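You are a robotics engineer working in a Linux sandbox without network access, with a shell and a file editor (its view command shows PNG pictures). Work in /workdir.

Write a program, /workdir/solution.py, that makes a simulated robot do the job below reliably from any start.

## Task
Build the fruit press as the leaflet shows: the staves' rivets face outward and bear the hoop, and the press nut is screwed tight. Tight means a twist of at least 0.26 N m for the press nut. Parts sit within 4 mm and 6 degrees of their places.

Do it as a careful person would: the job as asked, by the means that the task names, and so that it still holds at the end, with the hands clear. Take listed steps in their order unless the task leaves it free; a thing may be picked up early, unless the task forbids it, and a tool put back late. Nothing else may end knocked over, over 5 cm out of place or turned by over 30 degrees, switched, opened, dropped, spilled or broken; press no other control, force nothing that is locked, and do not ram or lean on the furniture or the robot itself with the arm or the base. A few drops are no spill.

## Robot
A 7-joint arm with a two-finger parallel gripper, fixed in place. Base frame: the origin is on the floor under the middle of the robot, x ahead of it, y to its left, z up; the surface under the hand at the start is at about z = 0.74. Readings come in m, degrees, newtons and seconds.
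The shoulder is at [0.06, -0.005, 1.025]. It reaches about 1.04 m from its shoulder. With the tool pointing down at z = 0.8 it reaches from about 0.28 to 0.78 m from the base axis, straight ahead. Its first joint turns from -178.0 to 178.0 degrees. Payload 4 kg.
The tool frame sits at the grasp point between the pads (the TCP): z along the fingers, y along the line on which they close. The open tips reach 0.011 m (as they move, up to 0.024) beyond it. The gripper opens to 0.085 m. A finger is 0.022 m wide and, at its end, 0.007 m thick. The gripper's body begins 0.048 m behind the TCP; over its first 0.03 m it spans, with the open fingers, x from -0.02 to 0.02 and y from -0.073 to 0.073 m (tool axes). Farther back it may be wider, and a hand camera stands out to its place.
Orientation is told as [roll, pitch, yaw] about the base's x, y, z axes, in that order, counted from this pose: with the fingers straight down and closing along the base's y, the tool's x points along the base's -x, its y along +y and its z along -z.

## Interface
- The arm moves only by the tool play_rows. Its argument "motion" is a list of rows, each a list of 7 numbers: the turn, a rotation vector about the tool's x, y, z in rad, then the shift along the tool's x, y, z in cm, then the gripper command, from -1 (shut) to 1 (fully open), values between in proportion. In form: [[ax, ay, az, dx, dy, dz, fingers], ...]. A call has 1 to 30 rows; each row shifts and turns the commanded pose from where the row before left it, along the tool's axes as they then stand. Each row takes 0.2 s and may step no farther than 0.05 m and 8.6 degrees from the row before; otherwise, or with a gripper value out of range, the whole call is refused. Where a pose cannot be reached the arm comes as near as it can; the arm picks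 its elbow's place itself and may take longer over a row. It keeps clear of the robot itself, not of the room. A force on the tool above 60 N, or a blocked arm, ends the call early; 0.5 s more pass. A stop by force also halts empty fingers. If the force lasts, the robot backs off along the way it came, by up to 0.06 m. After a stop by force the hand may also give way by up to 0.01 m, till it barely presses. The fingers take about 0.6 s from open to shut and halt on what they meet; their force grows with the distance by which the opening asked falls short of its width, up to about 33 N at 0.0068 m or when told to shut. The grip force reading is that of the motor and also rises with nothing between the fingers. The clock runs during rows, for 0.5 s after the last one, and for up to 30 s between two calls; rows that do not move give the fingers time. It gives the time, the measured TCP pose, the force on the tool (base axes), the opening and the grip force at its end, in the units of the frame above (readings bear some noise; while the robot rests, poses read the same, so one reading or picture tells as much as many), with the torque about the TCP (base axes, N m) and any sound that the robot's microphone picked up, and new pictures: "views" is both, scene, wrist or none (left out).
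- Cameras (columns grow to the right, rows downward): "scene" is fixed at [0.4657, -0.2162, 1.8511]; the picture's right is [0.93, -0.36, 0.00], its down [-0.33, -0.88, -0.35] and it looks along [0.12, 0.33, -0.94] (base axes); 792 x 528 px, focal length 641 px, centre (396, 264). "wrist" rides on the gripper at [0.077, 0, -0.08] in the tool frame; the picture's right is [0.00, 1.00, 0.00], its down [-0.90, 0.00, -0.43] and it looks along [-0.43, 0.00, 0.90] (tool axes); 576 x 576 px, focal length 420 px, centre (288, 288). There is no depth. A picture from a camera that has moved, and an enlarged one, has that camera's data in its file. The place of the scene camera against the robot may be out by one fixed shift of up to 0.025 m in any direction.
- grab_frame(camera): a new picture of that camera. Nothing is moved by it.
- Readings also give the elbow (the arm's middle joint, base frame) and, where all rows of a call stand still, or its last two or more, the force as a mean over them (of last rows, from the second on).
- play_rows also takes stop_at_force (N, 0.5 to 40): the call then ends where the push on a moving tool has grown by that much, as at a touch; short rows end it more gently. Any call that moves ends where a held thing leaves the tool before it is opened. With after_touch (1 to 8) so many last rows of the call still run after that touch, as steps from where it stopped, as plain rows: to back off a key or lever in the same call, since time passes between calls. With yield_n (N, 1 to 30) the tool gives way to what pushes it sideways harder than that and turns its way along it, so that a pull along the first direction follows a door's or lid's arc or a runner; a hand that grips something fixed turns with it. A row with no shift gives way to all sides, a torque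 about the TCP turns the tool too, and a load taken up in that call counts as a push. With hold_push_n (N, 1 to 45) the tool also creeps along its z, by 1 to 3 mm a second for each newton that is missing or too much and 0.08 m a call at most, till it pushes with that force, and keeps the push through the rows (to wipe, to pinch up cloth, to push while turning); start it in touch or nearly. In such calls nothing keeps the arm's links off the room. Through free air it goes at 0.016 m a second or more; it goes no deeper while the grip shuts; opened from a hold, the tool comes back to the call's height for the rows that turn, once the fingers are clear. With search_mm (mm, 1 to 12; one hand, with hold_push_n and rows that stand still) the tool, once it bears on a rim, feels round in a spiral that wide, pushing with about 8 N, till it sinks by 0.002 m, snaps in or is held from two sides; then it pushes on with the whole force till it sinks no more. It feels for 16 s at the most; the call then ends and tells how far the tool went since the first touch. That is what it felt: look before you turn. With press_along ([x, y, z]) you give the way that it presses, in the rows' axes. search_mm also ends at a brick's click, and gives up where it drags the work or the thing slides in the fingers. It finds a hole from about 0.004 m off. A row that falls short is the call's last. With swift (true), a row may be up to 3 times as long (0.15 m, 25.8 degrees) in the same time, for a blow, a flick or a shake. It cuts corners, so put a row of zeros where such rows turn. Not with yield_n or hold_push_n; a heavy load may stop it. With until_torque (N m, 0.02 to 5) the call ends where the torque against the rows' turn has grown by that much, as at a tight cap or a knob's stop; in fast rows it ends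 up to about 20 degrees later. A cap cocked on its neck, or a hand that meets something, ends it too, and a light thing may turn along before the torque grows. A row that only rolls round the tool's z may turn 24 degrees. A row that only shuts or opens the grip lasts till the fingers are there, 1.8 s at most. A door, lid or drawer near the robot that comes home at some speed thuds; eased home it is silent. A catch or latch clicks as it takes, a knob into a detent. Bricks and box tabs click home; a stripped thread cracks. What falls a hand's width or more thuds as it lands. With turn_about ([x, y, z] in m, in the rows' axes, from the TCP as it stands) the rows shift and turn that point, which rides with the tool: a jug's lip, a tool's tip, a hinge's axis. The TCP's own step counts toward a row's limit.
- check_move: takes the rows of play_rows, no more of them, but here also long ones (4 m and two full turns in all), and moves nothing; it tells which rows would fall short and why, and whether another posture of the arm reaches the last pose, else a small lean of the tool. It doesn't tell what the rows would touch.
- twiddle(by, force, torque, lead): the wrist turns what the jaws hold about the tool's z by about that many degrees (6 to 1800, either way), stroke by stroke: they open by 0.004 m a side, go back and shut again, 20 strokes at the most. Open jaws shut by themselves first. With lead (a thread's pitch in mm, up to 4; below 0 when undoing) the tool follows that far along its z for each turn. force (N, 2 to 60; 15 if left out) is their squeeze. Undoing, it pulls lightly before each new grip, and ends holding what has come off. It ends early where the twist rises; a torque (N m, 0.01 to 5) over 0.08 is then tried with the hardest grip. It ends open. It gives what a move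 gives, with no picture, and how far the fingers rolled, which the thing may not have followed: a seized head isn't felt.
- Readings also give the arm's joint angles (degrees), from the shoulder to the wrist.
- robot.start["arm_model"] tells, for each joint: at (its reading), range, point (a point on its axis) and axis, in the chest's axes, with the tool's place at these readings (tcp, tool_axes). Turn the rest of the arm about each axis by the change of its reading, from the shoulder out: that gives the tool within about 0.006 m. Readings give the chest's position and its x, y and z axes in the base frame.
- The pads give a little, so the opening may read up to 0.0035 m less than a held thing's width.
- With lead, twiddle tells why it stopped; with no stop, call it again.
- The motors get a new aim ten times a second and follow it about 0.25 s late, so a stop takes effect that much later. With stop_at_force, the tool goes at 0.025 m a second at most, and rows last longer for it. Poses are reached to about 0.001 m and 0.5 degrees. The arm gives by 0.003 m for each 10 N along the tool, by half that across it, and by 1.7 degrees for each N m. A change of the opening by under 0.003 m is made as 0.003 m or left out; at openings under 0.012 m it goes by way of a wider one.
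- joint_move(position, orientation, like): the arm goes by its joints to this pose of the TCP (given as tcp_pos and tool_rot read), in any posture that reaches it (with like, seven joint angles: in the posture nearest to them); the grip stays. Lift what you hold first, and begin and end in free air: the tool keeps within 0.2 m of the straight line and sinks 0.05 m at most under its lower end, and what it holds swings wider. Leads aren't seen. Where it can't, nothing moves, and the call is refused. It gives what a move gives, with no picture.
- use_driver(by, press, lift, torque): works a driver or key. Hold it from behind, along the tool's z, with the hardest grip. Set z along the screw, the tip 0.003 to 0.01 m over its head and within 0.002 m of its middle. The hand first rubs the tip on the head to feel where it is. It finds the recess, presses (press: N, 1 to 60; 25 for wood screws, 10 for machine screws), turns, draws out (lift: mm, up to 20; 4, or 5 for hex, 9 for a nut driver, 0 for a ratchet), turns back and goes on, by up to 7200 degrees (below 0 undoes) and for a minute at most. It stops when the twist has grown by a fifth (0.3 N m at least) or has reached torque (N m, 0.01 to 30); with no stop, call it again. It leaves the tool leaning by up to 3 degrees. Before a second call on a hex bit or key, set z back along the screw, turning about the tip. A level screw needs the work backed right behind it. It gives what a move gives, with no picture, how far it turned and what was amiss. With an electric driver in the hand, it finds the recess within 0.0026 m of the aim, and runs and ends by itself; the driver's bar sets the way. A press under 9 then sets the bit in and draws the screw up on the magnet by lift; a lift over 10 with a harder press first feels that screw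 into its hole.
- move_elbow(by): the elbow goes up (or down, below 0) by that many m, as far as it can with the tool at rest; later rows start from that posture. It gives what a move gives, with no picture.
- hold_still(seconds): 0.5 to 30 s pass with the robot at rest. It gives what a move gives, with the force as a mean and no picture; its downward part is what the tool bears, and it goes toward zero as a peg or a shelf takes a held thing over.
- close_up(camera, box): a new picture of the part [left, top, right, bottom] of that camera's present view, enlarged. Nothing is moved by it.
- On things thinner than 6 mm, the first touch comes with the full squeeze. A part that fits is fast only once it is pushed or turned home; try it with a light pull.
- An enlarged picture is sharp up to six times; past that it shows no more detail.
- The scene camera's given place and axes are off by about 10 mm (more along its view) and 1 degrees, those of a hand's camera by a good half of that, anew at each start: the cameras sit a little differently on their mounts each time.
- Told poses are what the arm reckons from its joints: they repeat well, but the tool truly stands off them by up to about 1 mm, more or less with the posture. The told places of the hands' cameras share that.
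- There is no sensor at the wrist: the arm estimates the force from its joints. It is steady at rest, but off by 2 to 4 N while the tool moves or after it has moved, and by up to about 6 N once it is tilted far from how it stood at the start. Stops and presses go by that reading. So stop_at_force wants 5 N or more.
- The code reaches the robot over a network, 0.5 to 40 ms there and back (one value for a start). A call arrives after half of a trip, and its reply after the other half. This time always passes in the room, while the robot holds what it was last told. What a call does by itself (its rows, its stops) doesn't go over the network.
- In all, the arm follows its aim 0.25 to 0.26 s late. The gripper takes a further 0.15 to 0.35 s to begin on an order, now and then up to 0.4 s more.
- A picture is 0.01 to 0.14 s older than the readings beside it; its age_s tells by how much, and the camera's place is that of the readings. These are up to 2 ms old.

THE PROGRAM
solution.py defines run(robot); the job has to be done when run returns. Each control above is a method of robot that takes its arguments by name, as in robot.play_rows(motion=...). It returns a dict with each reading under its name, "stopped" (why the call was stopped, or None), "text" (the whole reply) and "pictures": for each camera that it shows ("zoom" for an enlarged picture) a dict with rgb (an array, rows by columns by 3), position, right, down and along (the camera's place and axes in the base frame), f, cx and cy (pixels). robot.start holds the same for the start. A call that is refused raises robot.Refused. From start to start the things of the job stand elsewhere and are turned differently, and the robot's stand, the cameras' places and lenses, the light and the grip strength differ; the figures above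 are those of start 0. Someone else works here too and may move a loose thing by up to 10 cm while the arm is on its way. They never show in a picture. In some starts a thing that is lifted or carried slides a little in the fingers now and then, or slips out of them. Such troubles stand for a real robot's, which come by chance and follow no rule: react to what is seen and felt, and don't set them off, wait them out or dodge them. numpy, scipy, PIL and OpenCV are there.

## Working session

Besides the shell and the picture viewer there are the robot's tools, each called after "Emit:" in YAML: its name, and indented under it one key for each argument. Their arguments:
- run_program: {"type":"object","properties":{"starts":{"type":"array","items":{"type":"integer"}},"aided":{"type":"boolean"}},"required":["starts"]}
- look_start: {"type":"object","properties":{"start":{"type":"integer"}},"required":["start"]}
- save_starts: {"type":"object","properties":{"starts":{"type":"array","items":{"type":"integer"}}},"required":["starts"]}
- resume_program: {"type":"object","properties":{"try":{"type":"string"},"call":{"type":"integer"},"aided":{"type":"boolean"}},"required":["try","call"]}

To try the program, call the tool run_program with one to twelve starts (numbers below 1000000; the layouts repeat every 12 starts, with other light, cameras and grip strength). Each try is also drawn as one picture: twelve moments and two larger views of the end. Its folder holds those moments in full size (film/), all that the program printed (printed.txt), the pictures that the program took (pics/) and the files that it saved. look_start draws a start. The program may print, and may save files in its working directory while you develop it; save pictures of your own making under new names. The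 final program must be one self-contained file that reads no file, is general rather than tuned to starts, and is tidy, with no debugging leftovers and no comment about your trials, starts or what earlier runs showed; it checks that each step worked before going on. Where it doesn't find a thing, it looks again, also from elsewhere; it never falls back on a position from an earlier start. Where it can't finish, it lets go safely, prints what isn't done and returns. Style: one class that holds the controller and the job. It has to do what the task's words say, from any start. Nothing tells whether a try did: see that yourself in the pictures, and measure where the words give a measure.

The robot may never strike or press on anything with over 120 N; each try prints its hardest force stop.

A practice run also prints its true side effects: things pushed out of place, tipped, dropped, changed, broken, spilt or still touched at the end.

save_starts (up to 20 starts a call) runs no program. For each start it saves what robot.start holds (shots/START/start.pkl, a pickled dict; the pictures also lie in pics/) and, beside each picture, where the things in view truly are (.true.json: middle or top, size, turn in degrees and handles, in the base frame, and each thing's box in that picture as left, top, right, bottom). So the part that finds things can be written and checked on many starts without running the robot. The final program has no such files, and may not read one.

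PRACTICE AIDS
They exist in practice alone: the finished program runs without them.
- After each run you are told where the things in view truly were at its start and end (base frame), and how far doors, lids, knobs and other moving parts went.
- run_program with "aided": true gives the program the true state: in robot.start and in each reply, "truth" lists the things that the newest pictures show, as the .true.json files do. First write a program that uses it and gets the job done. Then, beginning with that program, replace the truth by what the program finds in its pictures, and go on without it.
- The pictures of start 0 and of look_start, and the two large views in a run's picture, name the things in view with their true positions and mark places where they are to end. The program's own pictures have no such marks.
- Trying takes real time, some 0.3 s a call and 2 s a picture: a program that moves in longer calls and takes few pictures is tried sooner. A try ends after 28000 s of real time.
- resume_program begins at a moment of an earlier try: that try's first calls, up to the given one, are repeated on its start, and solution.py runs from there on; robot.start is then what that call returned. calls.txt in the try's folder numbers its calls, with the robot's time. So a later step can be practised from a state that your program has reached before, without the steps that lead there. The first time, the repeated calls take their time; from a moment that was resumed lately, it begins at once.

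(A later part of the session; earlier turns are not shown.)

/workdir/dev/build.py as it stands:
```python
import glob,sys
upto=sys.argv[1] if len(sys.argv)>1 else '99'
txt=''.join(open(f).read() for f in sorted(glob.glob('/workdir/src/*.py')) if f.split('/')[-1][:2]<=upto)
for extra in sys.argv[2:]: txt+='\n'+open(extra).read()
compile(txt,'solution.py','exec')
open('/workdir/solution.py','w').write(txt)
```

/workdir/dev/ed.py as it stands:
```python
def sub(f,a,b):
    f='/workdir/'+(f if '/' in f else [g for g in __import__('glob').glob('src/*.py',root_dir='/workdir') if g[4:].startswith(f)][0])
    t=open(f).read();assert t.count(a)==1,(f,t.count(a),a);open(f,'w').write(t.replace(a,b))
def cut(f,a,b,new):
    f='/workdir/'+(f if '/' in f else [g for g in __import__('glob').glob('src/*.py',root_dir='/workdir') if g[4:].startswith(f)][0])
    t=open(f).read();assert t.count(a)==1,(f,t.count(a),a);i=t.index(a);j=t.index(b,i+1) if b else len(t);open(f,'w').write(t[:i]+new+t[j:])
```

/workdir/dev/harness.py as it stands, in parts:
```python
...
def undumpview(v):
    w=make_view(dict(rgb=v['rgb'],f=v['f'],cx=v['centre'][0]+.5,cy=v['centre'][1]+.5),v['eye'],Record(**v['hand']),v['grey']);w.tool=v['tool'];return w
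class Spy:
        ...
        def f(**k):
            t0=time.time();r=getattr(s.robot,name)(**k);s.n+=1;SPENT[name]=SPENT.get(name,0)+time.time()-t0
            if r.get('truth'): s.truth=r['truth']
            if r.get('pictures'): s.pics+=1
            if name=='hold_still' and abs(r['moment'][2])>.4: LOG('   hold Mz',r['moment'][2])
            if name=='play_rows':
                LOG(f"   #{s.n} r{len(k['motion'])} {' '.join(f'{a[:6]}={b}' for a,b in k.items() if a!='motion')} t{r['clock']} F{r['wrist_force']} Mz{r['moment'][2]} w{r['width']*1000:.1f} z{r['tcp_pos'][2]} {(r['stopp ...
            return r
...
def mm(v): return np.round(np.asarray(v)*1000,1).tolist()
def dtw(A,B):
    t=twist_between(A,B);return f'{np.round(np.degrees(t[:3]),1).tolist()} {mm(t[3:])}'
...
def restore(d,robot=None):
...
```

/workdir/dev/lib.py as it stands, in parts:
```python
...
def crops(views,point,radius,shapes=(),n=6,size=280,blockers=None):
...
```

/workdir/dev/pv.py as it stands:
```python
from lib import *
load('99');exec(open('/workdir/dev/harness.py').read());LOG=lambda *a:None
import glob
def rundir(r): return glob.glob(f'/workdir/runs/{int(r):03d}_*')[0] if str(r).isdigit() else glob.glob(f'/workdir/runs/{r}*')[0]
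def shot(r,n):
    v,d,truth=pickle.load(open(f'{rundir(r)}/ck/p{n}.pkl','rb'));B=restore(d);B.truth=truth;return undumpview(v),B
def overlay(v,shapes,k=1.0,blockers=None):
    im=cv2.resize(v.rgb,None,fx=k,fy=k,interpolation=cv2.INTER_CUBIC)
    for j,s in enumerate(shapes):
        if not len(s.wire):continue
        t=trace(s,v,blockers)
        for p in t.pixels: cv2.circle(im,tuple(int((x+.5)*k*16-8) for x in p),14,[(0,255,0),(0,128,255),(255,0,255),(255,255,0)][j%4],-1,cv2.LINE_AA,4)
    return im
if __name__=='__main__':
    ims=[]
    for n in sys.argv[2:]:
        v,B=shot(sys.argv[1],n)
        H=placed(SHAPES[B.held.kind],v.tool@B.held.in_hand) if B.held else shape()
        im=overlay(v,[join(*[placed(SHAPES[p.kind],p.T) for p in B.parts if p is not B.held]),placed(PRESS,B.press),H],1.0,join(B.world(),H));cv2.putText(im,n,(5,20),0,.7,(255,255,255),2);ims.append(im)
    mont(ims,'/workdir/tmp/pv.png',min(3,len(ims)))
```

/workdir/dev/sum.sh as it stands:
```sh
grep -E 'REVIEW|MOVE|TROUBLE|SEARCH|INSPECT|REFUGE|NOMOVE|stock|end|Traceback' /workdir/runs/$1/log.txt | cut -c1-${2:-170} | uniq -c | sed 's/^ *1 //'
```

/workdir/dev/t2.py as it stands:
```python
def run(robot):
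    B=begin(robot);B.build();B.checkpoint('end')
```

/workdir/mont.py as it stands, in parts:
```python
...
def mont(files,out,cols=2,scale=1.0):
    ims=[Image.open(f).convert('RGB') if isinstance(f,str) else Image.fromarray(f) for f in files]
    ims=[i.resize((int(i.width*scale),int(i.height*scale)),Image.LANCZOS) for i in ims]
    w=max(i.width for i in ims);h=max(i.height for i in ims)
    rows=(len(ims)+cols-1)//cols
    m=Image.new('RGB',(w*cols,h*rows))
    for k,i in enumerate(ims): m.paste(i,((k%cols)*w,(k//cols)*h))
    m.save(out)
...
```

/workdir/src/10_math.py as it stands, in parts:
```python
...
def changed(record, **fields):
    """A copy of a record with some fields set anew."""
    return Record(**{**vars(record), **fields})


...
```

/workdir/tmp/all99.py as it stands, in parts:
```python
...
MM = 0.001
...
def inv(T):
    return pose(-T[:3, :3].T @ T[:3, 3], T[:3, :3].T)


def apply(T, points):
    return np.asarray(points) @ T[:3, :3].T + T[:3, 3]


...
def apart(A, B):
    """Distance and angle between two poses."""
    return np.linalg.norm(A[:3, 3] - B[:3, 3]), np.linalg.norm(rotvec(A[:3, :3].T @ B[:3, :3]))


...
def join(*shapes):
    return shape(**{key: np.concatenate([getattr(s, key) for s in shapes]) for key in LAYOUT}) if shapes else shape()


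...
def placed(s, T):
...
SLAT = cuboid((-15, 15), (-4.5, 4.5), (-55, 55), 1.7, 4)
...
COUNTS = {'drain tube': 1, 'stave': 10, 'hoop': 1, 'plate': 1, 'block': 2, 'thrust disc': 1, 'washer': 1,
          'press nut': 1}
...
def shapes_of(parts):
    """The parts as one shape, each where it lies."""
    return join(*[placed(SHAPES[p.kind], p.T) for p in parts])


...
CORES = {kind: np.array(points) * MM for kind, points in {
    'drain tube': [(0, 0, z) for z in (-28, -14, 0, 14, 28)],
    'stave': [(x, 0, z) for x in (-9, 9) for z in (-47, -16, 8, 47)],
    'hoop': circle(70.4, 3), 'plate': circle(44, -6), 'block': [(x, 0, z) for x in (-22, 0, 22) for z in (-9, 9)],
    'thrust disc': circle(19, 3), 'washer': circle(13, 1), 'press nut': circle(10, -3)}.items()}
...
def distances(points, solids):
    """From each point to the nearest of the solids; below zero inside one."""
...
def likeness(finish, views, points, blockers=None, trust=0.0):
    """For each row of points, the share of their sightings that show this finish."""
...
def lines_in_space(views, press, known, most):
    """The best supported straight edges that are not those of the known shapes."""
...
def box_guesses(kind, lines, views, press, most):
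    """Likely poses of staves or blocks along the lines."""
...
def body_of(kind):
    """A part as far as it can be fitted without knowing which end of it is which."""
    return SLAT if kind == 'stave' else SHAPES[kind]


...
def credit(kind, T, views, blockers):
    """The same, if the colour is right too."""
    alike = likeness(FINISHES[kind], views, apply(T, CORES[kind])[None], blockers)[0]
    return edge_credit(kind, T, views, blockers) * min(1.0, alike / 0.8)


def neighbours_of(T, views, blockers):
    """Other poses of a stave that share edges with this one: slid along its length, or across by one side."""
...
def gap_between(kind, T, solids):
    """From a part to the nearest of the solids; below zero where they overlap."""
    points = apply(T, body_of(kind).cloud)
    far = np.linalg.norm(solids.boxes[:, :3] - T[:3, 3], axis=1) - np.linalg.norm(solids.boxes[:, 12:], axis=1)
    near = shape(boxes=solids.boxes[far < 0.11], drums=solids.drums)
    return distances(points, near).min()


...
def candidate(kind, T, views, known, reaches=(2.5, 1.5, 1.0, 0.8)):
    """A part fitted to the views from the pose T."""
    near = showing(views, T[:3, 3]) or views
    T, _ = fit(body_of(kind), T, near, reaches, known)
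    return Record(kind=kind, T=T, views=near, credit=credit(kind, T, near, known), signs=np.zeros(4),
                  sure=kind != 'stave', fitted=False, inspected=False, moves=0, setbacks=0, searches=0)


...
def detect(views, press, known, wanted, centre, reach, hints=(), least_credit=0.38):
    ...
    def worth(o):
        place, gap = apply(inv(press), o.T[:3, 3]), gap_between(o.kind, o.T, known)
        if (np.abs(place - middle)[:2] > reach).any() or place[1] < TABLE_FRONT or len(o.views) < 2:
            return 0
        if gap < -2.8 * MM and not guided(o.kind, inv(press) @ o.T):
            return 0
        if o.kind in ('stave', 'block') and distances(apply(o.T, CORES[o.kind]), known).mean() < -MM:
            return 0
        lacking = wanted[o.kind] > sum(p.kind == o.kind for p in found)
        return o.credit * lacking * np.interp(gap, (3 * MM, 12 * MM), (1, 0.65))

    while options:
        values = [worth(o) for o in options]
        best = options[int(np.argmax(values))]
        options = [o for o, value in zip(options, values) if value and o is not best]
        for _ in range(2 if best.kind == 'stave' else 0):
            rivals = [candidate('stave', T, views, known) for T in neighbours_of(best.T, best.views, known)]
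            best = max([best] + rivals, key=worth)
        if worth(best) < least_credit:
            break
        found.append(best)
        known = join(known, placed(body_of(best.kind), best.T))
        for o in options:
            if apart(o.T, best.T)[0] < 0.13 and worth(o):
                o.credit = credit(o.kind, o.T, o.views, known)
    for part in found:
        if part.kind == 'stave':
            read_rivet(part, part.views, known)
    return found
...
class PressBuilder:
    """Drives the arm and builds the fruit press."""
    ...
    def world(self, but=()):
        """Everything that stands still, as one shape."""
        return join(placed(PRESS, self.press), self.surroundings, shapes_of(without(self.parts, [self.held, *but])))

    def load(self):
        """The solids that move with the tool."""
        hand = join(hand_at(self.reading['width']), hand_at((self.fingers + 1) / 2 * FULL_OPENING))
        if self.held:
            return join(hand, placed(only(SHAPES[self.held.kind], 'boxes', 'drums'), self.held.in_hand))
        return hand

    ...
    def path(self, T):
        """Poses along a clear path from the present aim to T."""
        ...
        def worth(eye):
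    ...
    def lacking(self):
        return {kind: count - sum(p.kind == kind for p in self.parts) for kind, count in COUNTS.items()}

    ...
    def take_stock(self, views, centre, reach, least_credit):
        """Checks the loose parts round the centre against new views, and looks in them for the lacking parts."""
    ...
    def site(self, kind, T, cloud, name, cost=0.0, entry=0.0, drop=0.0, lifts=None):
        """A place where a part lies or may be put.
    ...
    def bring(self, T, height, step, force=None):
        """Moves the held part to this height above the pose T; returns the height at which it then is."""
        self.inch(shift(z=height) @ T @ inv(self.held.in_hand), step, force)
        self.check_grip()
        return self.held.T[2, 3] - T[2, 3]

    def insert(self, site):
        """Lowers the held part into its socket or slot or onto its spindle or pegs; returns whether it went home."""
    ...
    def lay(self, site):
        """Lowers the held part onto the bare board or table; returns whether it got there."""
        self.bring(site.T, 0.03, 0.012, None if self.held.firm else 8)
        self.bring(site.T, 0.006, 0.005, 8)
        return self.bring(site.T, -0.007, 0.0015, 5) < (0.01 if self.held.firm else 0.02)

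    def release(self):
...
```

```bash
cd /workdir/dev && cat > s1.py <<'E'
from pv import *
def stock(r,n):
    files,centre,reach,d=pickle.load(open(f'{rundir(r)}/ck/s{n}.pkl','rb'))
    B=restore(d);views=[undumpview(pickle.load(open(f'{rundir(r)}/ck/'+f.split('/')[-1],'rb'))) for f in files]
    return B,views,centre,reach
if __name__=='__main__':
    B,views,centre,reach=stock('031_start50',78)
    import glob
    cks=sorted(int(f.split('/')[-1][:-4]) for f in glob.glob(rundir('031_start50')+'/ck/[0-9]*.pkl'))
    d=pickle.load(open(rundir('031_start50')+f'/ck/{cks[0]}.pkl','rb'))
    P=[p for p in d['parts'] if p.kind=='stave']
    for p in P: print(mm(apply(inv(B.press),p.T[:3,3])),(inv(B.press)@p.T)[:3,1:3].T.round(2).tolist(),round(p.credit,2))
    Q=[p for p in P if apply(inv(B.press),p.T[:3,3])[1]<-0.18]
    print(gap_between('stave',Q[1].T,placed(SLAT,Q[0].T)),distances(apply(Q[1].T,CORES['stave']),placed(SLAT,Q[0].T))*1000)
    ims=crops(views,Q[0].T[:3,3],0.09,[placed(SLAT,q.T) for q in Q],6,330)
    ims+=crops(views,apply(B.press,(-.114,.176,-.053)),0.09,[join(*[placed(SLAT,q.T) for q in P])],6,330)
    mont(ims,'/workdir/tmp/pv.png',4)
E
python3 s1.py
```

```text
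[-146.1, -31.1, -49.3] [[-0.08, -0.01, -1.0], [-0.99, -0.14, 0.08]] 0.78
[-282.8, -122.7, -49.3] [[-0.02, -0.08, -1.0], [-0.12, -0.99, 0.08]] 0.73
[-445.0, -117.5, -14.1] [[0.9, -0.43, -0.0], [0.0, 0.0, 1.0]] 0.73
[-387.0, -100.5, -49.2] [[-0.01, 0.08, -1.0], [0.01, 1.0, 0.08]] 0.73
[-412.7, -192.1, -54.3] [[0.04, 1.0, -0.0], [-1.0, 0.04, 0.0]] 0.71
[-322.8, -152.1, -51.0] [[-0.0, 0.17, -0.99], [-0.03, 0.99, 0.17]] 0.7
[-357.1, 159.7, -54.0] [[0.0, 0.0, -1.0], [-0.84, 0.54, -0.0]] 0.68
[-280.7, 220.2, -60.6] [[0.0, 0.08, -1.0], [0.04, 1.0, 0.08]] 0.64
[-149.2, 193.2, -51.8] [[-0.14, 0.16, 0.98], [0.7, 0.72, -0.02]] 0.63
[-414.0, -199.6, -54.8] [[0.04, 0.87, -0.49], [1.0, -0.04, 0.0]] 0.42
-0.0025414560335195314 [-0.45550482 -0.48545622 -0.5086444  -0.5463252   8.28302513  8.25307373
  8.22988555  8.19220475]
```

View /workdir/tmp/pv.png

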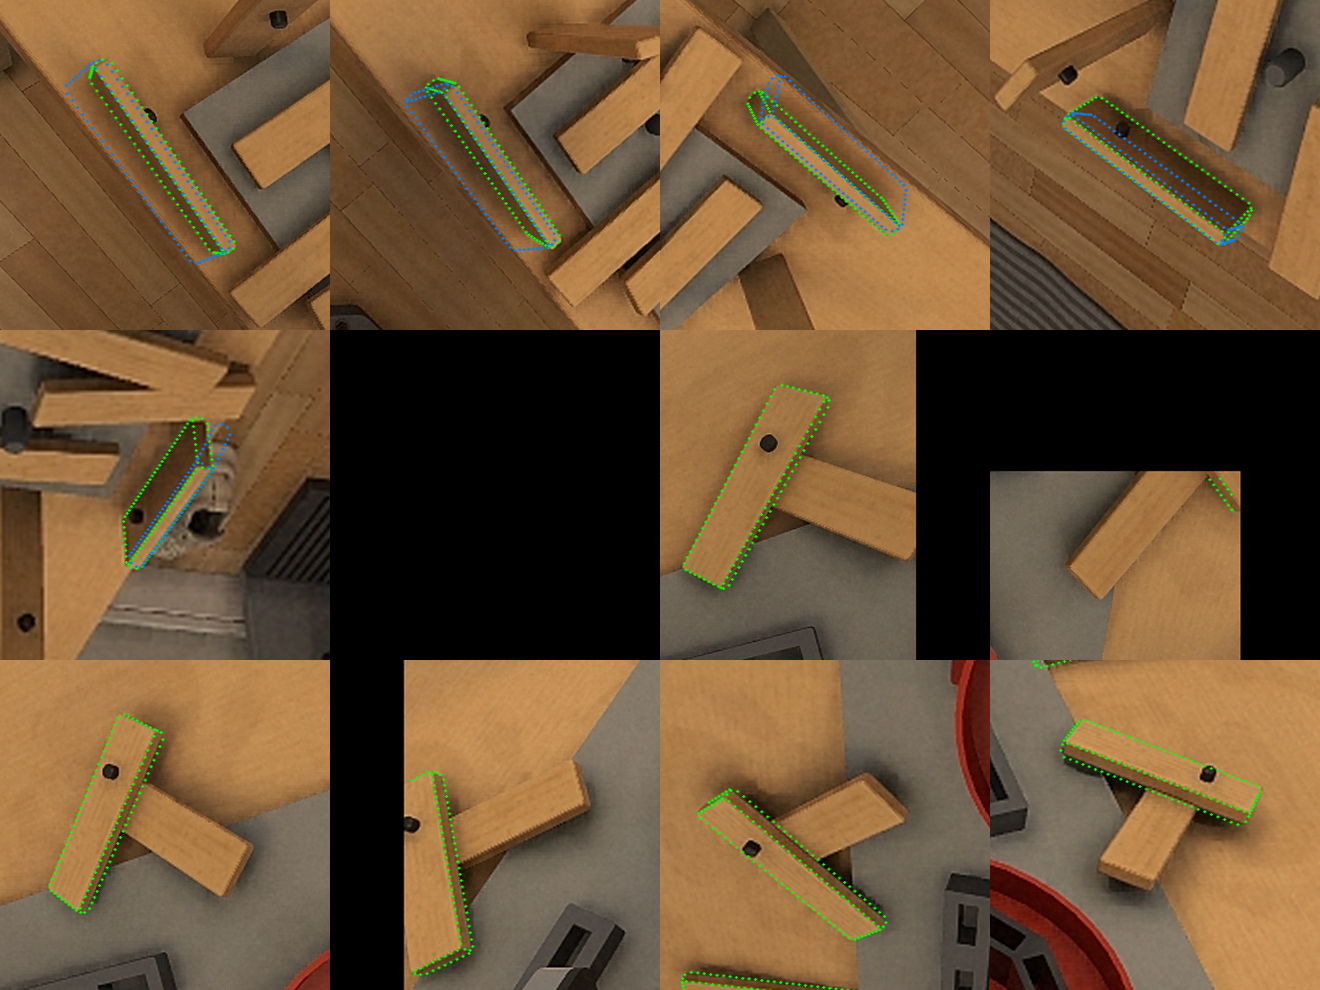

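```bash
cd /workdir && ls runs | tr '\n' ' '; python3 - <<'E'
import glob,re,ast
for f in sorted(glob.glob('/workdir/runs/0[23]*/log.txt')):
    k=0
    for l in open(f):
        m=re.match(r'  stock s(\d+) (\d+) views; new (\[.*\]) lacking (.*)',l)
        if m:
            new=ast.literal_eval(m[3]);w=[x[:3] for x in new if x[1]<0.58]
            if (w or (k==0 and m[4]!='{}')) and '031_start50' not in f: print(f.split('/')[-2],m[1],m[2],w,m[4])
            k+=1
E
```

```text
002_start1 003_start0 004_start8 005_start9 006_start9 007_start0 008_start1 008_start10 008_start11 008_start2 008_start3 008_start4 008_start5 008_start6 008_start7 008_start8 008_start9 009_start11 010_start7 011_start7 012_start7 013_start7 014_start0 014_start1 014_start2 014_start3 014_start4 014_start7 015_start7 016_start7 017_start7 018_start7 019_start7 020_start7 021_start10 021_start2 021_start3 021_start7 022_start12 022_start13 022_start16 022_start18 022_start22 022_start23 023_start24 023_start25 023_start28 023_start30 023_start34 023_start35 024_start29 024_start32 024_start33 024_start36 024_start47 025_start37 025_start38 025_start39 025_start41 025_start42 025_start43 026_start40 026_start44 026_start45 026_start46 026_start48 026_start59 027_start44 028_start44 029_start51 029_start55 029_start56 029_start57 029_start58 029_start71 030_start55 031_start49 031_start50 031_start52 031_start53 031_start54 031_start60 021_start2 77 22 [('stave', 0.57, [-281, 221, -60]), ('hoop', 0.52, [268, 71, -48])] {}
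021_start3 78 22 [('stave', 0.56, [-440, -126, -53]), ('hoop', 0.5, [235, 78, -47])] {}
022_start13 78 22 [('hoop', 0.5, [233, 110, -48]), ('stave', 0.47, [-81, 177, -57])] {}
022_start16 1483 6 [('stave', 0.44, [-386, 8, -2])] {}
022_start16 1507 6 [('stave', 0.53, [-385, 14, 15])] {}
022_start22 77 22 [('hoop', 0.57, [270, 66, -48])] {}
022_start22 290 6 [('stave', 0.45, [-384, 13, 10])] {}
023_start24 78 22 [('hoop', 0.52, [235, 78, -48])] {}
023_start25 77 22 [('hoop', 0.57, [233, 110, -48]), ('stave', 0.53, [-341, 159, -47])] {}
023_start25 802 6 [('stave', 0.45, [-442, 28, -50])] {}
023_start25 945 6 [('stave', 0.38, [-444, -17, -52])] {}
023_start25 1080 22 [('stave', 0.57, [-82, 176, -57])] {}
023_start28 78 22 [('hoop', 0.53, [216, 127, -48])] {}
023_start30 78 22 [('hoop', 0.54, [235, 78, -48])] {}
023_start35 77 20 [('stave', 0.55, [-60, 172, -55]), ('hoop', 0.55, [235, 78, -48])] {}
024_start29 77 22 [('stave', 0.54, [-256, 229, -60])] {}
024_start32 107 20 [('stave', 0.55, [-338, 210, -58]), ('hoop', 0.5, [235, 78, -47]), ('drain', 0.49, [-457, 118, -26]), ('stave', 0.48, [-175, 189, -59])] {}
024_start33 79 22 [('hoop', 0.53, [235, 78, -48])] {}
024_start36 79 22 [('stave', 0.57, [-445, 39, -14]), ('stave', 0.57, [-361, 161, -54]), ('stave', 0.55, [-144, -160, -50]), ('hoop', 0.54, [235, 78, -49])] {}
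024_start47 77 21 [('hoop', 0.53, [235, 78, -48])] {}
025_start38 79 22 [('hoop', 0.57, [268, 71, -48]), ('plate', 0.46, [245, -125, -41])] {}
025_start39 78 21 [('press', 0.57, [472, -84, -54]), ('hoop', 0.53, [235, 78, -48])] {}
025_start39 790 22 [('stave', 0.39, [-147, 5, 18])] {}
025_start41 77 22 [('stave', 0.49, [-257, 229, -60]), ('hoop', 0.45, [254, 118, -47])] {}
025_start43 77 22 [('hoop', 0.57, [235, 78, -48])] {}
026_start44 79 22 [('stave', 0.57, [-446, -40, -14]), ('stave', 0.54, [-274, 222, -60]), ('hoop', 0.52, [235, 78, -48]), ('stave', 0.49, [-175, 190, -59]), ('stave', 0.52, [-338, 211, -58])] {}
026_start45 114 21 [('hoop', 0.55, [236, 79, -50])] {}
026_start46 77 22 [('hoop', 0.52, [270, 66, -48])] {}
026_start48 77 21 [('hoop', 0.53, [235, 78, -47])] {}
026_start59 78 21 [('hoop', 0.57, [235, 78, -48])] {}
029_start51 78 22 [('press', 0.57, [471, -83, -54]), ('stave', 0.56, [-133, 187, -14]), ('hoop', 0.51, [235, 78, -47])] {}
029_start56 79 22 [('stave', 0.56, [-175, 189, -59]), ('hoop', 0.51, [235, 78, -47])] {}
029_start71 80 21 [('stave', 0.57, [-60, 172, -55]), ('stave', 0.55, [-310, 175, -54]), ('hoop', 0.52, [234, 78, -48])] {}
031_start49 77 22 [('stave', 0.56, [-81, 176, -58]), ('hoop', 0.56, [233, 110, -48])] {}
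031_start52 77 22 [('hoop', 0.53, [216, 127, -48])] {}
031_start53 77 22 [('hoop', 0.53, [254, 117, -48]), ('stave', 0.51, [-256, 230, -60])] {}
031_start60 78 22 [('stave', 0.57, [-144, -160, -51]), ('press', 0.56, [461, 18, -55]), ('drain', 0.56, [-166, 193, -27]), ('stave', 0.55, [-291, 119, -35]), ('stave', 0.56, [-361, 163, -54]), ('washe', 0.53, [378, -76, -49]), ('hoop', 0.48, [235, 78, -49])] {}
```

```bash
cd /workdir && cat dev/ed.py && python3 - <<'E'
import sys;sys.path.insert(0,'/workdir/dev')
from ed import *
sub('36',"""        if o.kind in ('stave', 'block') and distances(apply(o.T, CORES[o.kind]), known).mean() < -MM:
""","""        if o.kind in ('stave', 'block') and (distances(apply(o.T, CORES[o.kind]), known) < MM).sum() > 2:
""")
sub('60',"""        return self.bring(site.T, -0.007, 0.0015, 5) < (0.01 if self.held.firm else 0.02)
""","""        return self.bring(site.T, -0.007, 0.0015, 5) < 0.01 or not self.held.firm
""")
E
cd dev && cat > s2.py <<'E'
from s1 import *
import time
r,n=sys.argv[1],int(sys.argv[2])
B,views,centre,reach=stock(r,n)
t=time.time();PressBuilder.take_stock(B,views,centre,reach,0.38)
print(round(time.time()-t),[(p.kind[:5],round(float(p.credit),2),np.round(1000*apply(inv(B.press),p.T[:3,3])).astype(int).tolist()) for p in B.parts if p.kind=='stave'],{k:v for k,v in B.lacking().items() if v})
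E
python3 s2.py 031_start50 78
```

```text
def sub(f,a,b):
    f='/workdir/'+(f if '/' in f else [g for g in __import__('glob').glob('src/*.py',root_dir='/workdir') if g[4:].startswith(f)][0])
    t=open(f).read();assert t.count(a)==1,(f,t.count(a),a);open(f,'w').write(t.replace(a,b))
def cut(f,a,b,new):
    f='/workdir/'+(f if '/' in f else [g for g in __import__('glob').glob('src/*.py',root_dir='/workdir') if g[4:].startswith(f)][0])
    t=open(f).read();assert t.count(a)==1,(f,t.count(a),a);i=t.index(a);j=t.index(b,i+1) if b else len(t);open(f,'w').write(t[:i]+new+t[j:])
56 [('stave', 0.78, [-146, -31, -49]), ('stave', 0.73, [-283, -123, -49]), ('stave', 0.73, [-445, -117, -14]), ('stave', 0.73, [-387, -101, -49]), ('stave', 0.71, [-413, -192, -54]), ('stave', 0.7, [-323, -152, -51]), ('stave', 0.68, [-357, 160, -54]), ('stave', 0.64, [-281, 220, -61]), ('stave', 0.63, [-149, 193, -52]), ('stave', 0.39, [-323, -153, -43])] {}
```

```bash
cd /workdir && for s in 49 52 53 54 60; do echo == $s; sh dev/sum.sh 031_start$s 150 | grep -E 'TROUBLE|SEARCH|REFUGE|NOMOVE|rough|push|end' | head -24; done
```

```text
== 49
TROUBLE 598 RuntimeError('the stave has slipped out of the fingers')
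SEARCH stave 0 [-200.1, -80.6, -2.2]
MOVE push [-38.7, 64.2, -0.0] l20 from [-81.2, 176.4, -57.6]
SEARCH stave 0 [-119.6, 210.3, -60.1]
MOVE stave>flat rough c4.0 w38 g7 l20/20 sure False to [-200.0, -80.0, -44.0] from [-103.6, 206.7, -58.3]
SEARCH stave 0 [-200.0, -80.0, -47.0]
CHECKPOINT 1481 end clock 2111.2 real 2526 cpu 191 rss 581 {'play': 1781, 'hold': 217, 'grab': 156, 'clos': 3}
== 52
TROUBLE 283 RuntimeError('the stave has slipped out of the fingers')
SEARCH stave 0 [-498.7, -17.2, 91.5]
TROUBLE 467 RuntimeError('the stave is not where it was')
SEARCH stave 0 [300.0, -60.0, -49.1]
TROUBLE 562 RuntimeError('the fingers did not close on the stave as they should')
SEARCH stave 0 [-159.2, -70.6, -49.4]
TROUBLE 610 RuntimeError('the stave has slipped out of the fingers')
SEARCH stave 0 [-209.8, 154.3, 222.5]
TROUBLE 788 RuntimeError('the stave has slipped out of the fingers')
SEARCH stave 0 [-441.0, -53.3, 66.3]
MOVE push [43.9, 26.0, -0.0] l20 from [-362.2, 35.4, -48.8]
SEARCH stave 0 [-319.3, 50.4, -49.1]
TROUBLE 1093 RuntimeError('the plate has slipped out of the fingers')
SEARCH plate 0 [189.0, -79.2, 4.7]
CHECKPOINT 1465 end clock 2153.3 real 2569 cpu 220 rss 578 {'play': 1789, 'hold': 243, 'grab': 152, 'clos': 3}
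== 53
TROUBLE 173 RuntimeError('the stave has slipped out of the fingers')
SEARCH stave 0 [-180.6, -113.9, 11.3]
TROUBLE 613 RuntimeError('the stave has slipped out of the fingers')
SEARCH stave 0 [-262.5, 158.7, 2.0]
TROUBLE 651 RuntimeError('the stave is not where it was')
SEARCH stave 0 [240.0, -20.0, -49.1]
MOVE push [31.5, -68.1, -0.0] l40 from [-257.3, 231.7, -65.0]
SEARCH stave 0 [-239.8, 196.9, -64.5]
CHECKPOINT 1454 end clock 2096.8 real 2489 cpu 207 rss 554 {'play': 1812, 'hold': 208, 'grab': 157, 'clos': 3}
== 54
MOVE stave>flat rough c1.5 w10 g7 l0/0 sure False to [-280.0, -60.0, -39.9] from [-138.0, -59.7, -42.7]
SEARCH stave 0 [-280.0, -60.0, -42.9]
MOVE push [-12.7, 8.0, -0.0] l20 from [-321.9, 44.4, -49.4]
SEARCH stave 0 [-332.5, 49.6, -49.1]
CHECKPOINT 1261 end clock 1873.5 real 2124 cpu 186 rss 572 {'play': 1608, 'hold': 181, 'grab': 132, 'clos': 3}
== 60
TROUBLE 465 RuntimeError('the stave is not where it was')
SEARCH stave 0 [-520.0, 0.0, -60.1]
TROUBLE 647 RuntimeError('the stave is not where it was')
SEARCH stave 0 [-520.0, 0.0, -60.1]
TROUBLE 747 RuntimeError('the stave is not where it was')
SEARCH stave 0 [-520.0, 0.0, -60.1]
MOVE stave>flat rough c3.1 w42 g7 l0/0 sure False to [-520.0, 0.0, -51.8] from [-368.6, -110.2, -43.5]
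SEARCH stave 0 [-520.0, 0.0, -54.8]
MOVE stave>flat rough c1.4 w10 g7 l0/0 sure True to [-520.0, 0.0, -50.9] from [-520.4, 0.8, -54.5]
SEARCH stave 0 [-520.0, 0.0, -53.9]
TROUBLE 1179 RuntimeError('the thrust disc is not where it was')
SEARCH thrust disc 0 [506.1, -120.1, -63.3]
CHECKPOINT 1464 end clock 2179.6 real 2476 cpu 221 rss 599 {'play': 1829, 'hold': 206, 'grab': 153, 'clos': 3}
```

```bash
cd /workdir/dev && cat > s3.py <<'E'
from s1 import *
B,views,centre,reach=stock('031_start50',78)
d=pickle.load(open(rundir('031_start50')+'/ck/1139.pkl','rb'))
T=min([p for p in d['parts'] if p.kind=='stave'],key=lambda p:np.linalg.norm(apply(inv(B.press),p.T[:3,3])-(-.114,.176,-.053))).T
d=pickle.load(open(rundir('031_start50')+'/ck/78.pkl','rb'))
P=[p for p in d['parts'] if p.credit>.5]
known=B.world()
for K in (known,join(known,shapes_of(P))):
    c=candidate('stave',T,views,K);print(c.credit,mm(apply(inv(B.press),c.T[:3,3])),gap_between('stave',c.T,K),likeness('pale wood',c.views,apply(c.T,CORES['stave'])[None],K))
lines=lines_in_space(views,B.press,known,260)
for i,l in enumerate(lines):
    q=apply(inv(T),l)
    if (np.abs(q)<(.022,.012,.065)).all(): print(i,mm(q))
for most in (124,250):
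  G=box_guesses('stave',lines,views,B.press,most)
  print(most,len(G),[(i,round(apart(g,T)[0]*1000)) for i,g in enumerate(G) if apart(g,T)[0]<.03])
E
python3 s3.py
```

```text
0.487019395710952 [-114.5, 176.6, -53.7] -0.0017896807890150218 [0.97673283]
0.5780964357414493 [-114.4, 176.5, -53.6] -0.0017969247520310122 [0.98505992]
13 [[15.0, -4.2, -24.4], [14.7, -3.3, 58.5]]
73 [[-15.0, -0.9, 54.8], [-14.3, -2.1, -25.2]]
171 [[15.3, -1.8, -32.2], [14.4, 2.3, 51.8]]
124 124 [(10, 4), (119, 21)]
250 250 [(10, 4), (119, 21), (183, 8)]
```

```bash
cd /workdir/dev && cat > s3.py <<'E'
from s1 import *
B,views,centre,reach=stock('031_start50',78)
d=pickle.load(open(rundir('031_start50')+'/ck/1139.pkl','rb'))
T=min([p for p in d['parts'] if p.kind=='stave'],key=lambda p:np.linalg.norm(apply(inv(B.press),p.T[:3,3])-(-.114,.176,-.053))).T
d=pickle.load(open(rundir('031_start50')+'/ck/78.pkl','rb'))
P=[p for p in d['parts'] if p.credit>.5]
known=B.world();K=join(known,*[placed(body_of(p.kind),p.T) for p in P])
lines=lines_in_space(views,B.press,known,260)
G=box_guesses('stave',lines,views,B.press,124)
def info(c): return round(c.credit,2),dtw(T,c.T),round(gap_between('stave',c.T,known)*1000,1),round(gap_between('stave',c.T,K)*1000,1),(distances(apply(c.T,CORES['stave']),K)*1000).round(0),round(credit('stave',c.T,c.views,K),2)
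for i in (10,119):
    c=candidate('stave',G[i],views,known);print(i,dtw(T,G[i]),*info(c))
    for Q in neighbours_of(c.T,c.views,K): print('    ',*info(candidate('stave',Q,views,K)))
up=min(P,key=lambda p:apart(p.T,T)[0]);print(mm(apply(inv(B.press),up.T[:3,3])),(inv(B.press)@up.T)[:3,:3].round(2))
E
python3 s3.py
```

```text
10 [-123.6, -123.7, 41.0] [-2.6, -2.5, 0.3] 0.35 [-123.1, -123.2, 41.5] [-1.8, -1.7, -0.2] -1.3 -1.3 [ 5. 10.  7. 16.  5. 11. 12. 16.] 0.38
     0.58 [-123.3, -123.4, 41.7] [0.5, 0.6, -0.7] -1.8 -1.8 [ 5.  8.  6. 15.  4.  8. 14. 15.] 0.58
     0.37 [-118.6, -118.9, 40.1] [2.8, 1.6, 4.6] 1.9 -3.5 [-0.  4. 13. 22.  2.  4. 18. 19.] 0.37
     0.52 [-121.5, -121.9, 41.0] [-1.5, 0.2, -6.9] -8.6 -8.6 [-1.  6.  0.  9. -2.  5. 10.  8.] 0.52
     0.47 [-121.5, -121.9, 41.0] [-0.2, 0.2, -1.4] -3.0 -3.0 [ 4.  9.  6. 15.  3.  9. 13. 14.] 0.47
     0.58 [-123.4, -123.8, 41.6] [0.5, 0.6, -0.6] -1.6 -1.6 [ 5.  8.  6. 15.  5.  8. 14. 15.] 0.58
     0.46 [-110.4, -111.0, 37.1] [1.0, 0.8, 2.6] -2.6 -3.1 [ 0.  5. 12. 21.  5.  8. 14. 16.] 0.46
     0.38 [113.7, 114.0, -36.4] [-0.3, 0.0, -2.4] -6.0 -6.0 [ 1.  8.  2. 10.  5.  8. 14. 15.] 0.38
119 [-123.6, -123.7, 41.0] [-14.9, -14.9, 4.3] 0.33 [-123.1, -123.1, 41.7] [-15.6, -15.6, 4.4] 0.6 0.6 [ 7.  6. 11. 20.  6. 14. 11. 20.] 0.37
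     0.58 [-123.3, -123.4, 41.7] [0.5, 0.6, -0.7] -1.8 -1.8 [ 5.  8.  6. 15.  4.  8. 14. 15.] 0.58
     0.37 [-118.8, -119.1, 40.1] [2.8, 1.6, 4.6] 1.9 -3.5 [-0.  4. 13. 21.  2.  4. 18. 19.] 0.37
     0.52 [-121.5, -121.9, 41.0] [-1.5, 0.2, -7.0] -8.6 -8.6 [-1.  6.  0.  9. -2.  5. 10.  8.] 0.52
     0.57 [-123.3, -123.4, 41.8] [0.3, 0.3, -0.6] -1.8 -1.8 [ 5.  8.  6. 15.  4.  8. 14. 15.] 0.57
     0.56 [122.2, 122.7, -41.0] [0.6, 0.6, 0.0] -1.4 -1.4 [ 5.  8.  7. 15.  5.  7. 15. 16.] 0.56
     0.46 [-110.3, -111.0, 37.1] [1.3, 1.0, 2.5] -2.7 -3.1 [ 0.  5. 12. 21.  5.  7. 14. 15.] 0.46
     0.4 [113.3, 113.7, -36.5] [-0.1, 0.8, -1.9] -5.7 -5.7 [ 2.  8.  2. 11.  4.  7. 14. 15.] 0.4
[-149.2, 193.2, -51.8] [[-0.7  -0.14  0.7 ]
 [ 0.68  0.16  0.72]
 [-0.21  0.98 -0.02]]
```

```bash
cd /workdir && python3 - <<'E'
import sys;sys.path.insert(0,'/workdir/dev')
from ed import *
cut('36',"    while options:\n        values = [worth(o) for o in options]","        found.append(best)","""    def promise(o):
        \"\"\"A stave that fits poorly may do much better in one of the poses next to its own.\"\"\"
        value = worth(o)
        return max(value, min(value + 0.15, 0.55)) if value and o.raw else value

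    options = [changed(o, raw=o.kind == 'stave') for o in options]
    while options and max(values := [promise(o) for o in options]) >= least_credit:
        best = options[int(np.argmax(values))]
        options = [o for o, value in zip(options, values) if value and o is not best]
        if best.raw:
            for _ in range(2):
                rivals = [candidate('stave', T, views, known) for T in neighbours_of(best.T, best.views, known)]
                best = max([best] + rivals, key=worth)
            options.append(changed(best, raw=False))
            continue
""")
E
grep -n "def changed" -A4 src/10_math.py
cd dev && cat > s2.py <<'E'
from s1 import *
import time,os
COUNTS['stave']+=int(os.environ.get('MORE',0))
for a in sys.argv[1:]:
    r,n=a.split(':') if ':' in a else (a,min(int(f.split('/s')[-1][:-4]) for f in glob.glob(rundir(a)+'/ck/s*.pkl')))
    B,views,centre,reach=stock(r,n);old=list(B.parts)
    t=time.time();PressBuilder.take_stock(B,views,centre,reach,0.38)
    new=[p for p in B.parts if p.kind=='stave' and not any(p is q for q in old)]
    print(a,round(time.time()-t),'s',[round(float(p.credit),2) for p in new],[np.round(1000*apply(inv(B.press),p.T[:3,3])).astype(int).tolist() for p in new[-2:]],{k:v for k,v in B.lacking().items() if v},flush=True)
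E
export OMP_NUM_THREADS=1; (MORE=1 python3 s2.py 031_start50 031_start49 031_start52 031_start53 > ../tmp/a.txt 2>&1 &) ; MORE=1 python3 s2.py 031_start54 031_start60 029_start51 029_start55 > ../tmp/b.txt 2>&1; sleep 20; cat ../tmp/a.txt ../tmp/b.txt
```

```text
85:def changed(record, **fields):
86-    """A copy of a record with some fields set anew."""
87-    return Record(**{**vars(record), **fields})
88-
89-
031_start50 70 s [0.78, 0.73, 0.73, 0.73, 0.71, 0.7, 0.68, 0.64, 0.63, 0.58, 0.45] [[-114, 177, -54], [-242, 181, -62]] {}
031_start49 71 s [0.74, 0.74, 0.74, 0.73, 0.71, 0.7, 0.7, 0.7, 0.61, 0.56, 0.38] [[-81, 176, -58], [-154, -119, -41]] {}
031_start52 77 s [0.72, 0.73, 0.71, 0.72, 0.66, 0.63, 0.61, 0.61, 0.65, 0.7, 0.4] [[-361, 36, -49], [-190, -206, 11]] {}
031_start53 88 s [0.74, 0.74, 0.73, 0.71, 0.71, 0.68, 0.65, 0.67, 0.66, 0.51] [[-442, -41, -58], [-256, 230, -60]] {'stave': 1}
031_start54 90 s [0.79, 0.78, 0.76, 0.76, 0.74, 0.73, 0.73, 0.64, 0.61, 0.58, 0.39] [[33, 139, -50], [-540, -111, -57]] {}
031_start60 73 s [0.66, 0.64, 0.64, 0.62, 0.6, 0.59, 0.57, 0.55, 0.56, 0.59] [[-361, 163, -54], [-313, 131, -49]] {'stave': 1}
029_start51 75 s [0.75, 0.71, 0.7, 0.69, 0.69, 0.67, 0.66, 0.65, 0.62, 0.56, 0.38] [[-133, 187, -14], [-442, -125, -44]] {}
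029_start55 66 s [0.76, 0.76, 0.74, 0.74, 0.72, 0.7, 0.69, 0.68, 0.65, 0.62] [[-229, 173, -52], [-169, 164, -54]] {'stave': 1}
```

```bash
cd /workdir && python3 - <<'E'
import glob,re,ast
n=0
for f in sorted(glob.glob('/workdir/runs/0[23]*/log.txt')):
    L=open(f).read().split('\n');n+=1
    for i,l in enumerate(L):
        if l.startswith('TROUBLE') and 'slipped' in l:
            mv=next((x for x in L[i::-1] if x.startswith('MOVE')),'')
            k=L[:i][::-1].index(mv) if mv else 0
            plays=[x for x in L[i-k:i] if x.startswith('   #')]
            se=next((x for x in L[i:] if x.startswith('SEARCH')),'')
            st=next((x for x in L[i:] if x.startswith('  stock')),'')
            print(f.split('/')[-2][:11],' '.join(mv.split()[1:6]),len(plays),se[7:].split(' 0 ')[-1],re.sub(r'.*new ','',st)[:60])
print(n)
E
```

```text
021_start10 stave>flat firm c1.2 w30 g7 9 [-173.4, -60.8, 60.1] [('stave', 0.8, [-183, -50, -50], 1, 0)] lacking {}
021_start2 plate>press firm c1.2 w32 g7 8 [241.1, -118.6, 12.9] [('plate', 0.82, [244, -125, -41], 1, 0)] lacking {}
022_start16 stave>flat rough c4.8 w66 g7 8 [-316.8, 6.8, 66.6] [('stave', 0.78, [-378, 51, -46], 0, 0)] lacking {}
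023_start30 stave>rack firm c2.8 w30 g7 7 [-519.9, -78.9, -15.3] [('stave', 0.64, [-518, -74, -61], 0, 0)] lacking {}
023_start30 plate>press firm c1.1 w32 g7 6 [474.6, -100.2, -27.5] [('plate', 0.8, [479, -94, -47], 1, 0)] lacking {}
023_start34 stave>rack firm c2.6 w30 g7 8 [-264.6, -76.6, 6.5] [('stave', 0.8, [-261, -80, -49], 0, 0)] lacking {}
023_start34 stave>rack firm c3.0 w30 g7 8 [-392.4, -40.8, 73.0] [('stave', 0.78, [-332, -39, -46], 0, 0)] lacking {}
024_start29 stave>flat firm c4.6 w30 g7 6 [-443.0, -41.8, -46.1] [('stave', 0.67, [-442, -39, -58], 0, 0)] lacking {}
024_start29 plate>press firm c1.2 w32 g7 8 [105.1, -74.5, 127.6] [('plate', 0.83, [142, -90, -42], 1, 0)] lacking {}
024_start33 stave>flat firm c1.4 w30 g7 10 [-240.0, -80.0, -33.4] [('stave', 0.83, [-244, -81, -49], 0, 0)] lacking {}
024_start33 block>press firm c2.4 w22 g7 8 [-156.0, 176.5, 104.4] [('block', 0.8, [-208, 144, -47], 1, 0)] lacking {}
025_start39 stave>press firm c1.7 w9 g7 9 [-160.7, 7.1, 49.2] [] lacking {'stave': 1}
025_start39 press nut>flat firm c2.9 w10 7 [471.7, -84.0, -7.3] [('press', 0.68, [474, -110, -53], 1, 0)] lacking {}
025_start39 press nut>flat firm c2.8 w10 8 [406.5, -78.7, 71.5] [('press', 0.73, [448, -30, -54], 1, 0)] lacking {}
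025_start41 stave>flat firm c1.6 w30 g7 7 [-159.9, 138.7, -3.8] [('stave', 0.75, [-151, 138, -49], 0, 0), ('stave', 0.7, [-2
025_start41 stave>flat firm c1.7 w30 g7 8 [-44.3, 163.1, 154.4] [('stave', 0.64, [-91, 183, -59], 0, 0)] lacking {}
025_start41 stave>flat firm c4.2 w30 g7 7 [-57.3, 186.9, -15.3] [('stave', 0.63, [-52, 187, -59], 0, 0)] lacking {}
025_start41 hoop>press firm c1.2 w12 g7 8 [254.6, 117.7, -2.2] [('hoop', 0.64, [254, 119, -49], 1, 0)] lacking {}
026_start59 stave>flat firm c1.7 w30 g7 8 [-59.6, 173.9, 20.7] [('stave', 0.73, [-58, 171, -55], 0, 0)] lacking {}
026_start59 block>press firm c0.8 w54 g7 8 [-250.4, -11.7, 166.3] [('block', 0.79, [-344, -46, -47], 1, 0)] lacking {}
026_start59 press nut>press firm c0.8 w32 8 [211.2, 71.4, 156.0] [('press', 0.74, [214, 75, -42], 1, 0)] lacking {}
029_start51 stave>flat firm c2.2 w30 g7 7 [-397.6, 43.2, -4.3] [('stave', 0.7, [-403, 43, -50], 0, 0)] lacking {}
029_start57 stave>rack firm c2.7 w30 g7 7 [-272.7, -45.1, -2.0] [('stave', 0.77, [-278, -40, -49], 0, 0)] lacking {}
029_start57 thrust disc>press firm c1.1 w58 8 [249.6, -95.1, 106.0] [('thrus', 0.85, [255, -111, -52], 1, 0)] lacking {}
029_start71 stave>flat firm c1.9 w30 g7 50 [260.0, -39.8, -16.2] [('stave', 0.79, [262, -40, -49], 0, 0)] lacking {}
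031_start49 stave>flat firm c3.3 w30 g4 8 [-200.1, -80.6, -2.2] [('stave', 0.78, [-200, -77, -49], 0, 0)] lacking {}
031_start50 stave>flat firm c2.8 w30 g7 7 [-356.8, 160.6, -42.9] [('stave', 0.75, [-357, 159, -54], 0, 0)] lacking {}
031_start50 stave>flat rough c4.5 w44 g7 7 [-425.7, -206.8, -1.1] [] lacking {'stave': 2}
031_start52 stave>rack firm c2.3 w30 g7 8 [-498.7, -17.2, 91.5] [('stave', 0.65, [-576, -14, -61], 0, 0)] lacking {}
031_start52 stave>rack firm c2.5 w30 g7 8 [-209.8, 154.3, 222.5] [('stave', 0.73, [-191, 193, -54], 1, 0)] lacking {}
031_start52 stave>rack firm c2.6 w30 g7 8 [-441.0, -53.3, 66.3] [('stave', 0.72, [-437, -36, -54], 0, 0)] lacking {}
031_start52 plate>press firm c1.3 w32 g7 7 [189.0, -79.2, 4.7] [('plate', 0.79, [189, -80, -41], 1, 0)] lacking {}
031_start53 stave>rack firm c2.7 w30 g7 8 [-180.6, -113.9, 11.3] [('stave', 0.79, [-174, -118, -49], 0, 0)] lacking {}
031_start53 stave>flat firm c2.4 w30 g7 7 [-262.5, 158.7, 2.0] [('stave', 0.8, [-270, 150, -49], 0, 0), ('stave', 0.77, [-2
48
```

```bash
cd /workdir && df -h . | tail -1; du -sh runs; cp -r src tmp/src_bak11; python3 dev/build.py 99 dev/harness.py dev/t2.py; wc -l solution.py
```

```text
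/dev/vda        252G   12G   70G  15% /
11G	runs
2645 solution.py
```

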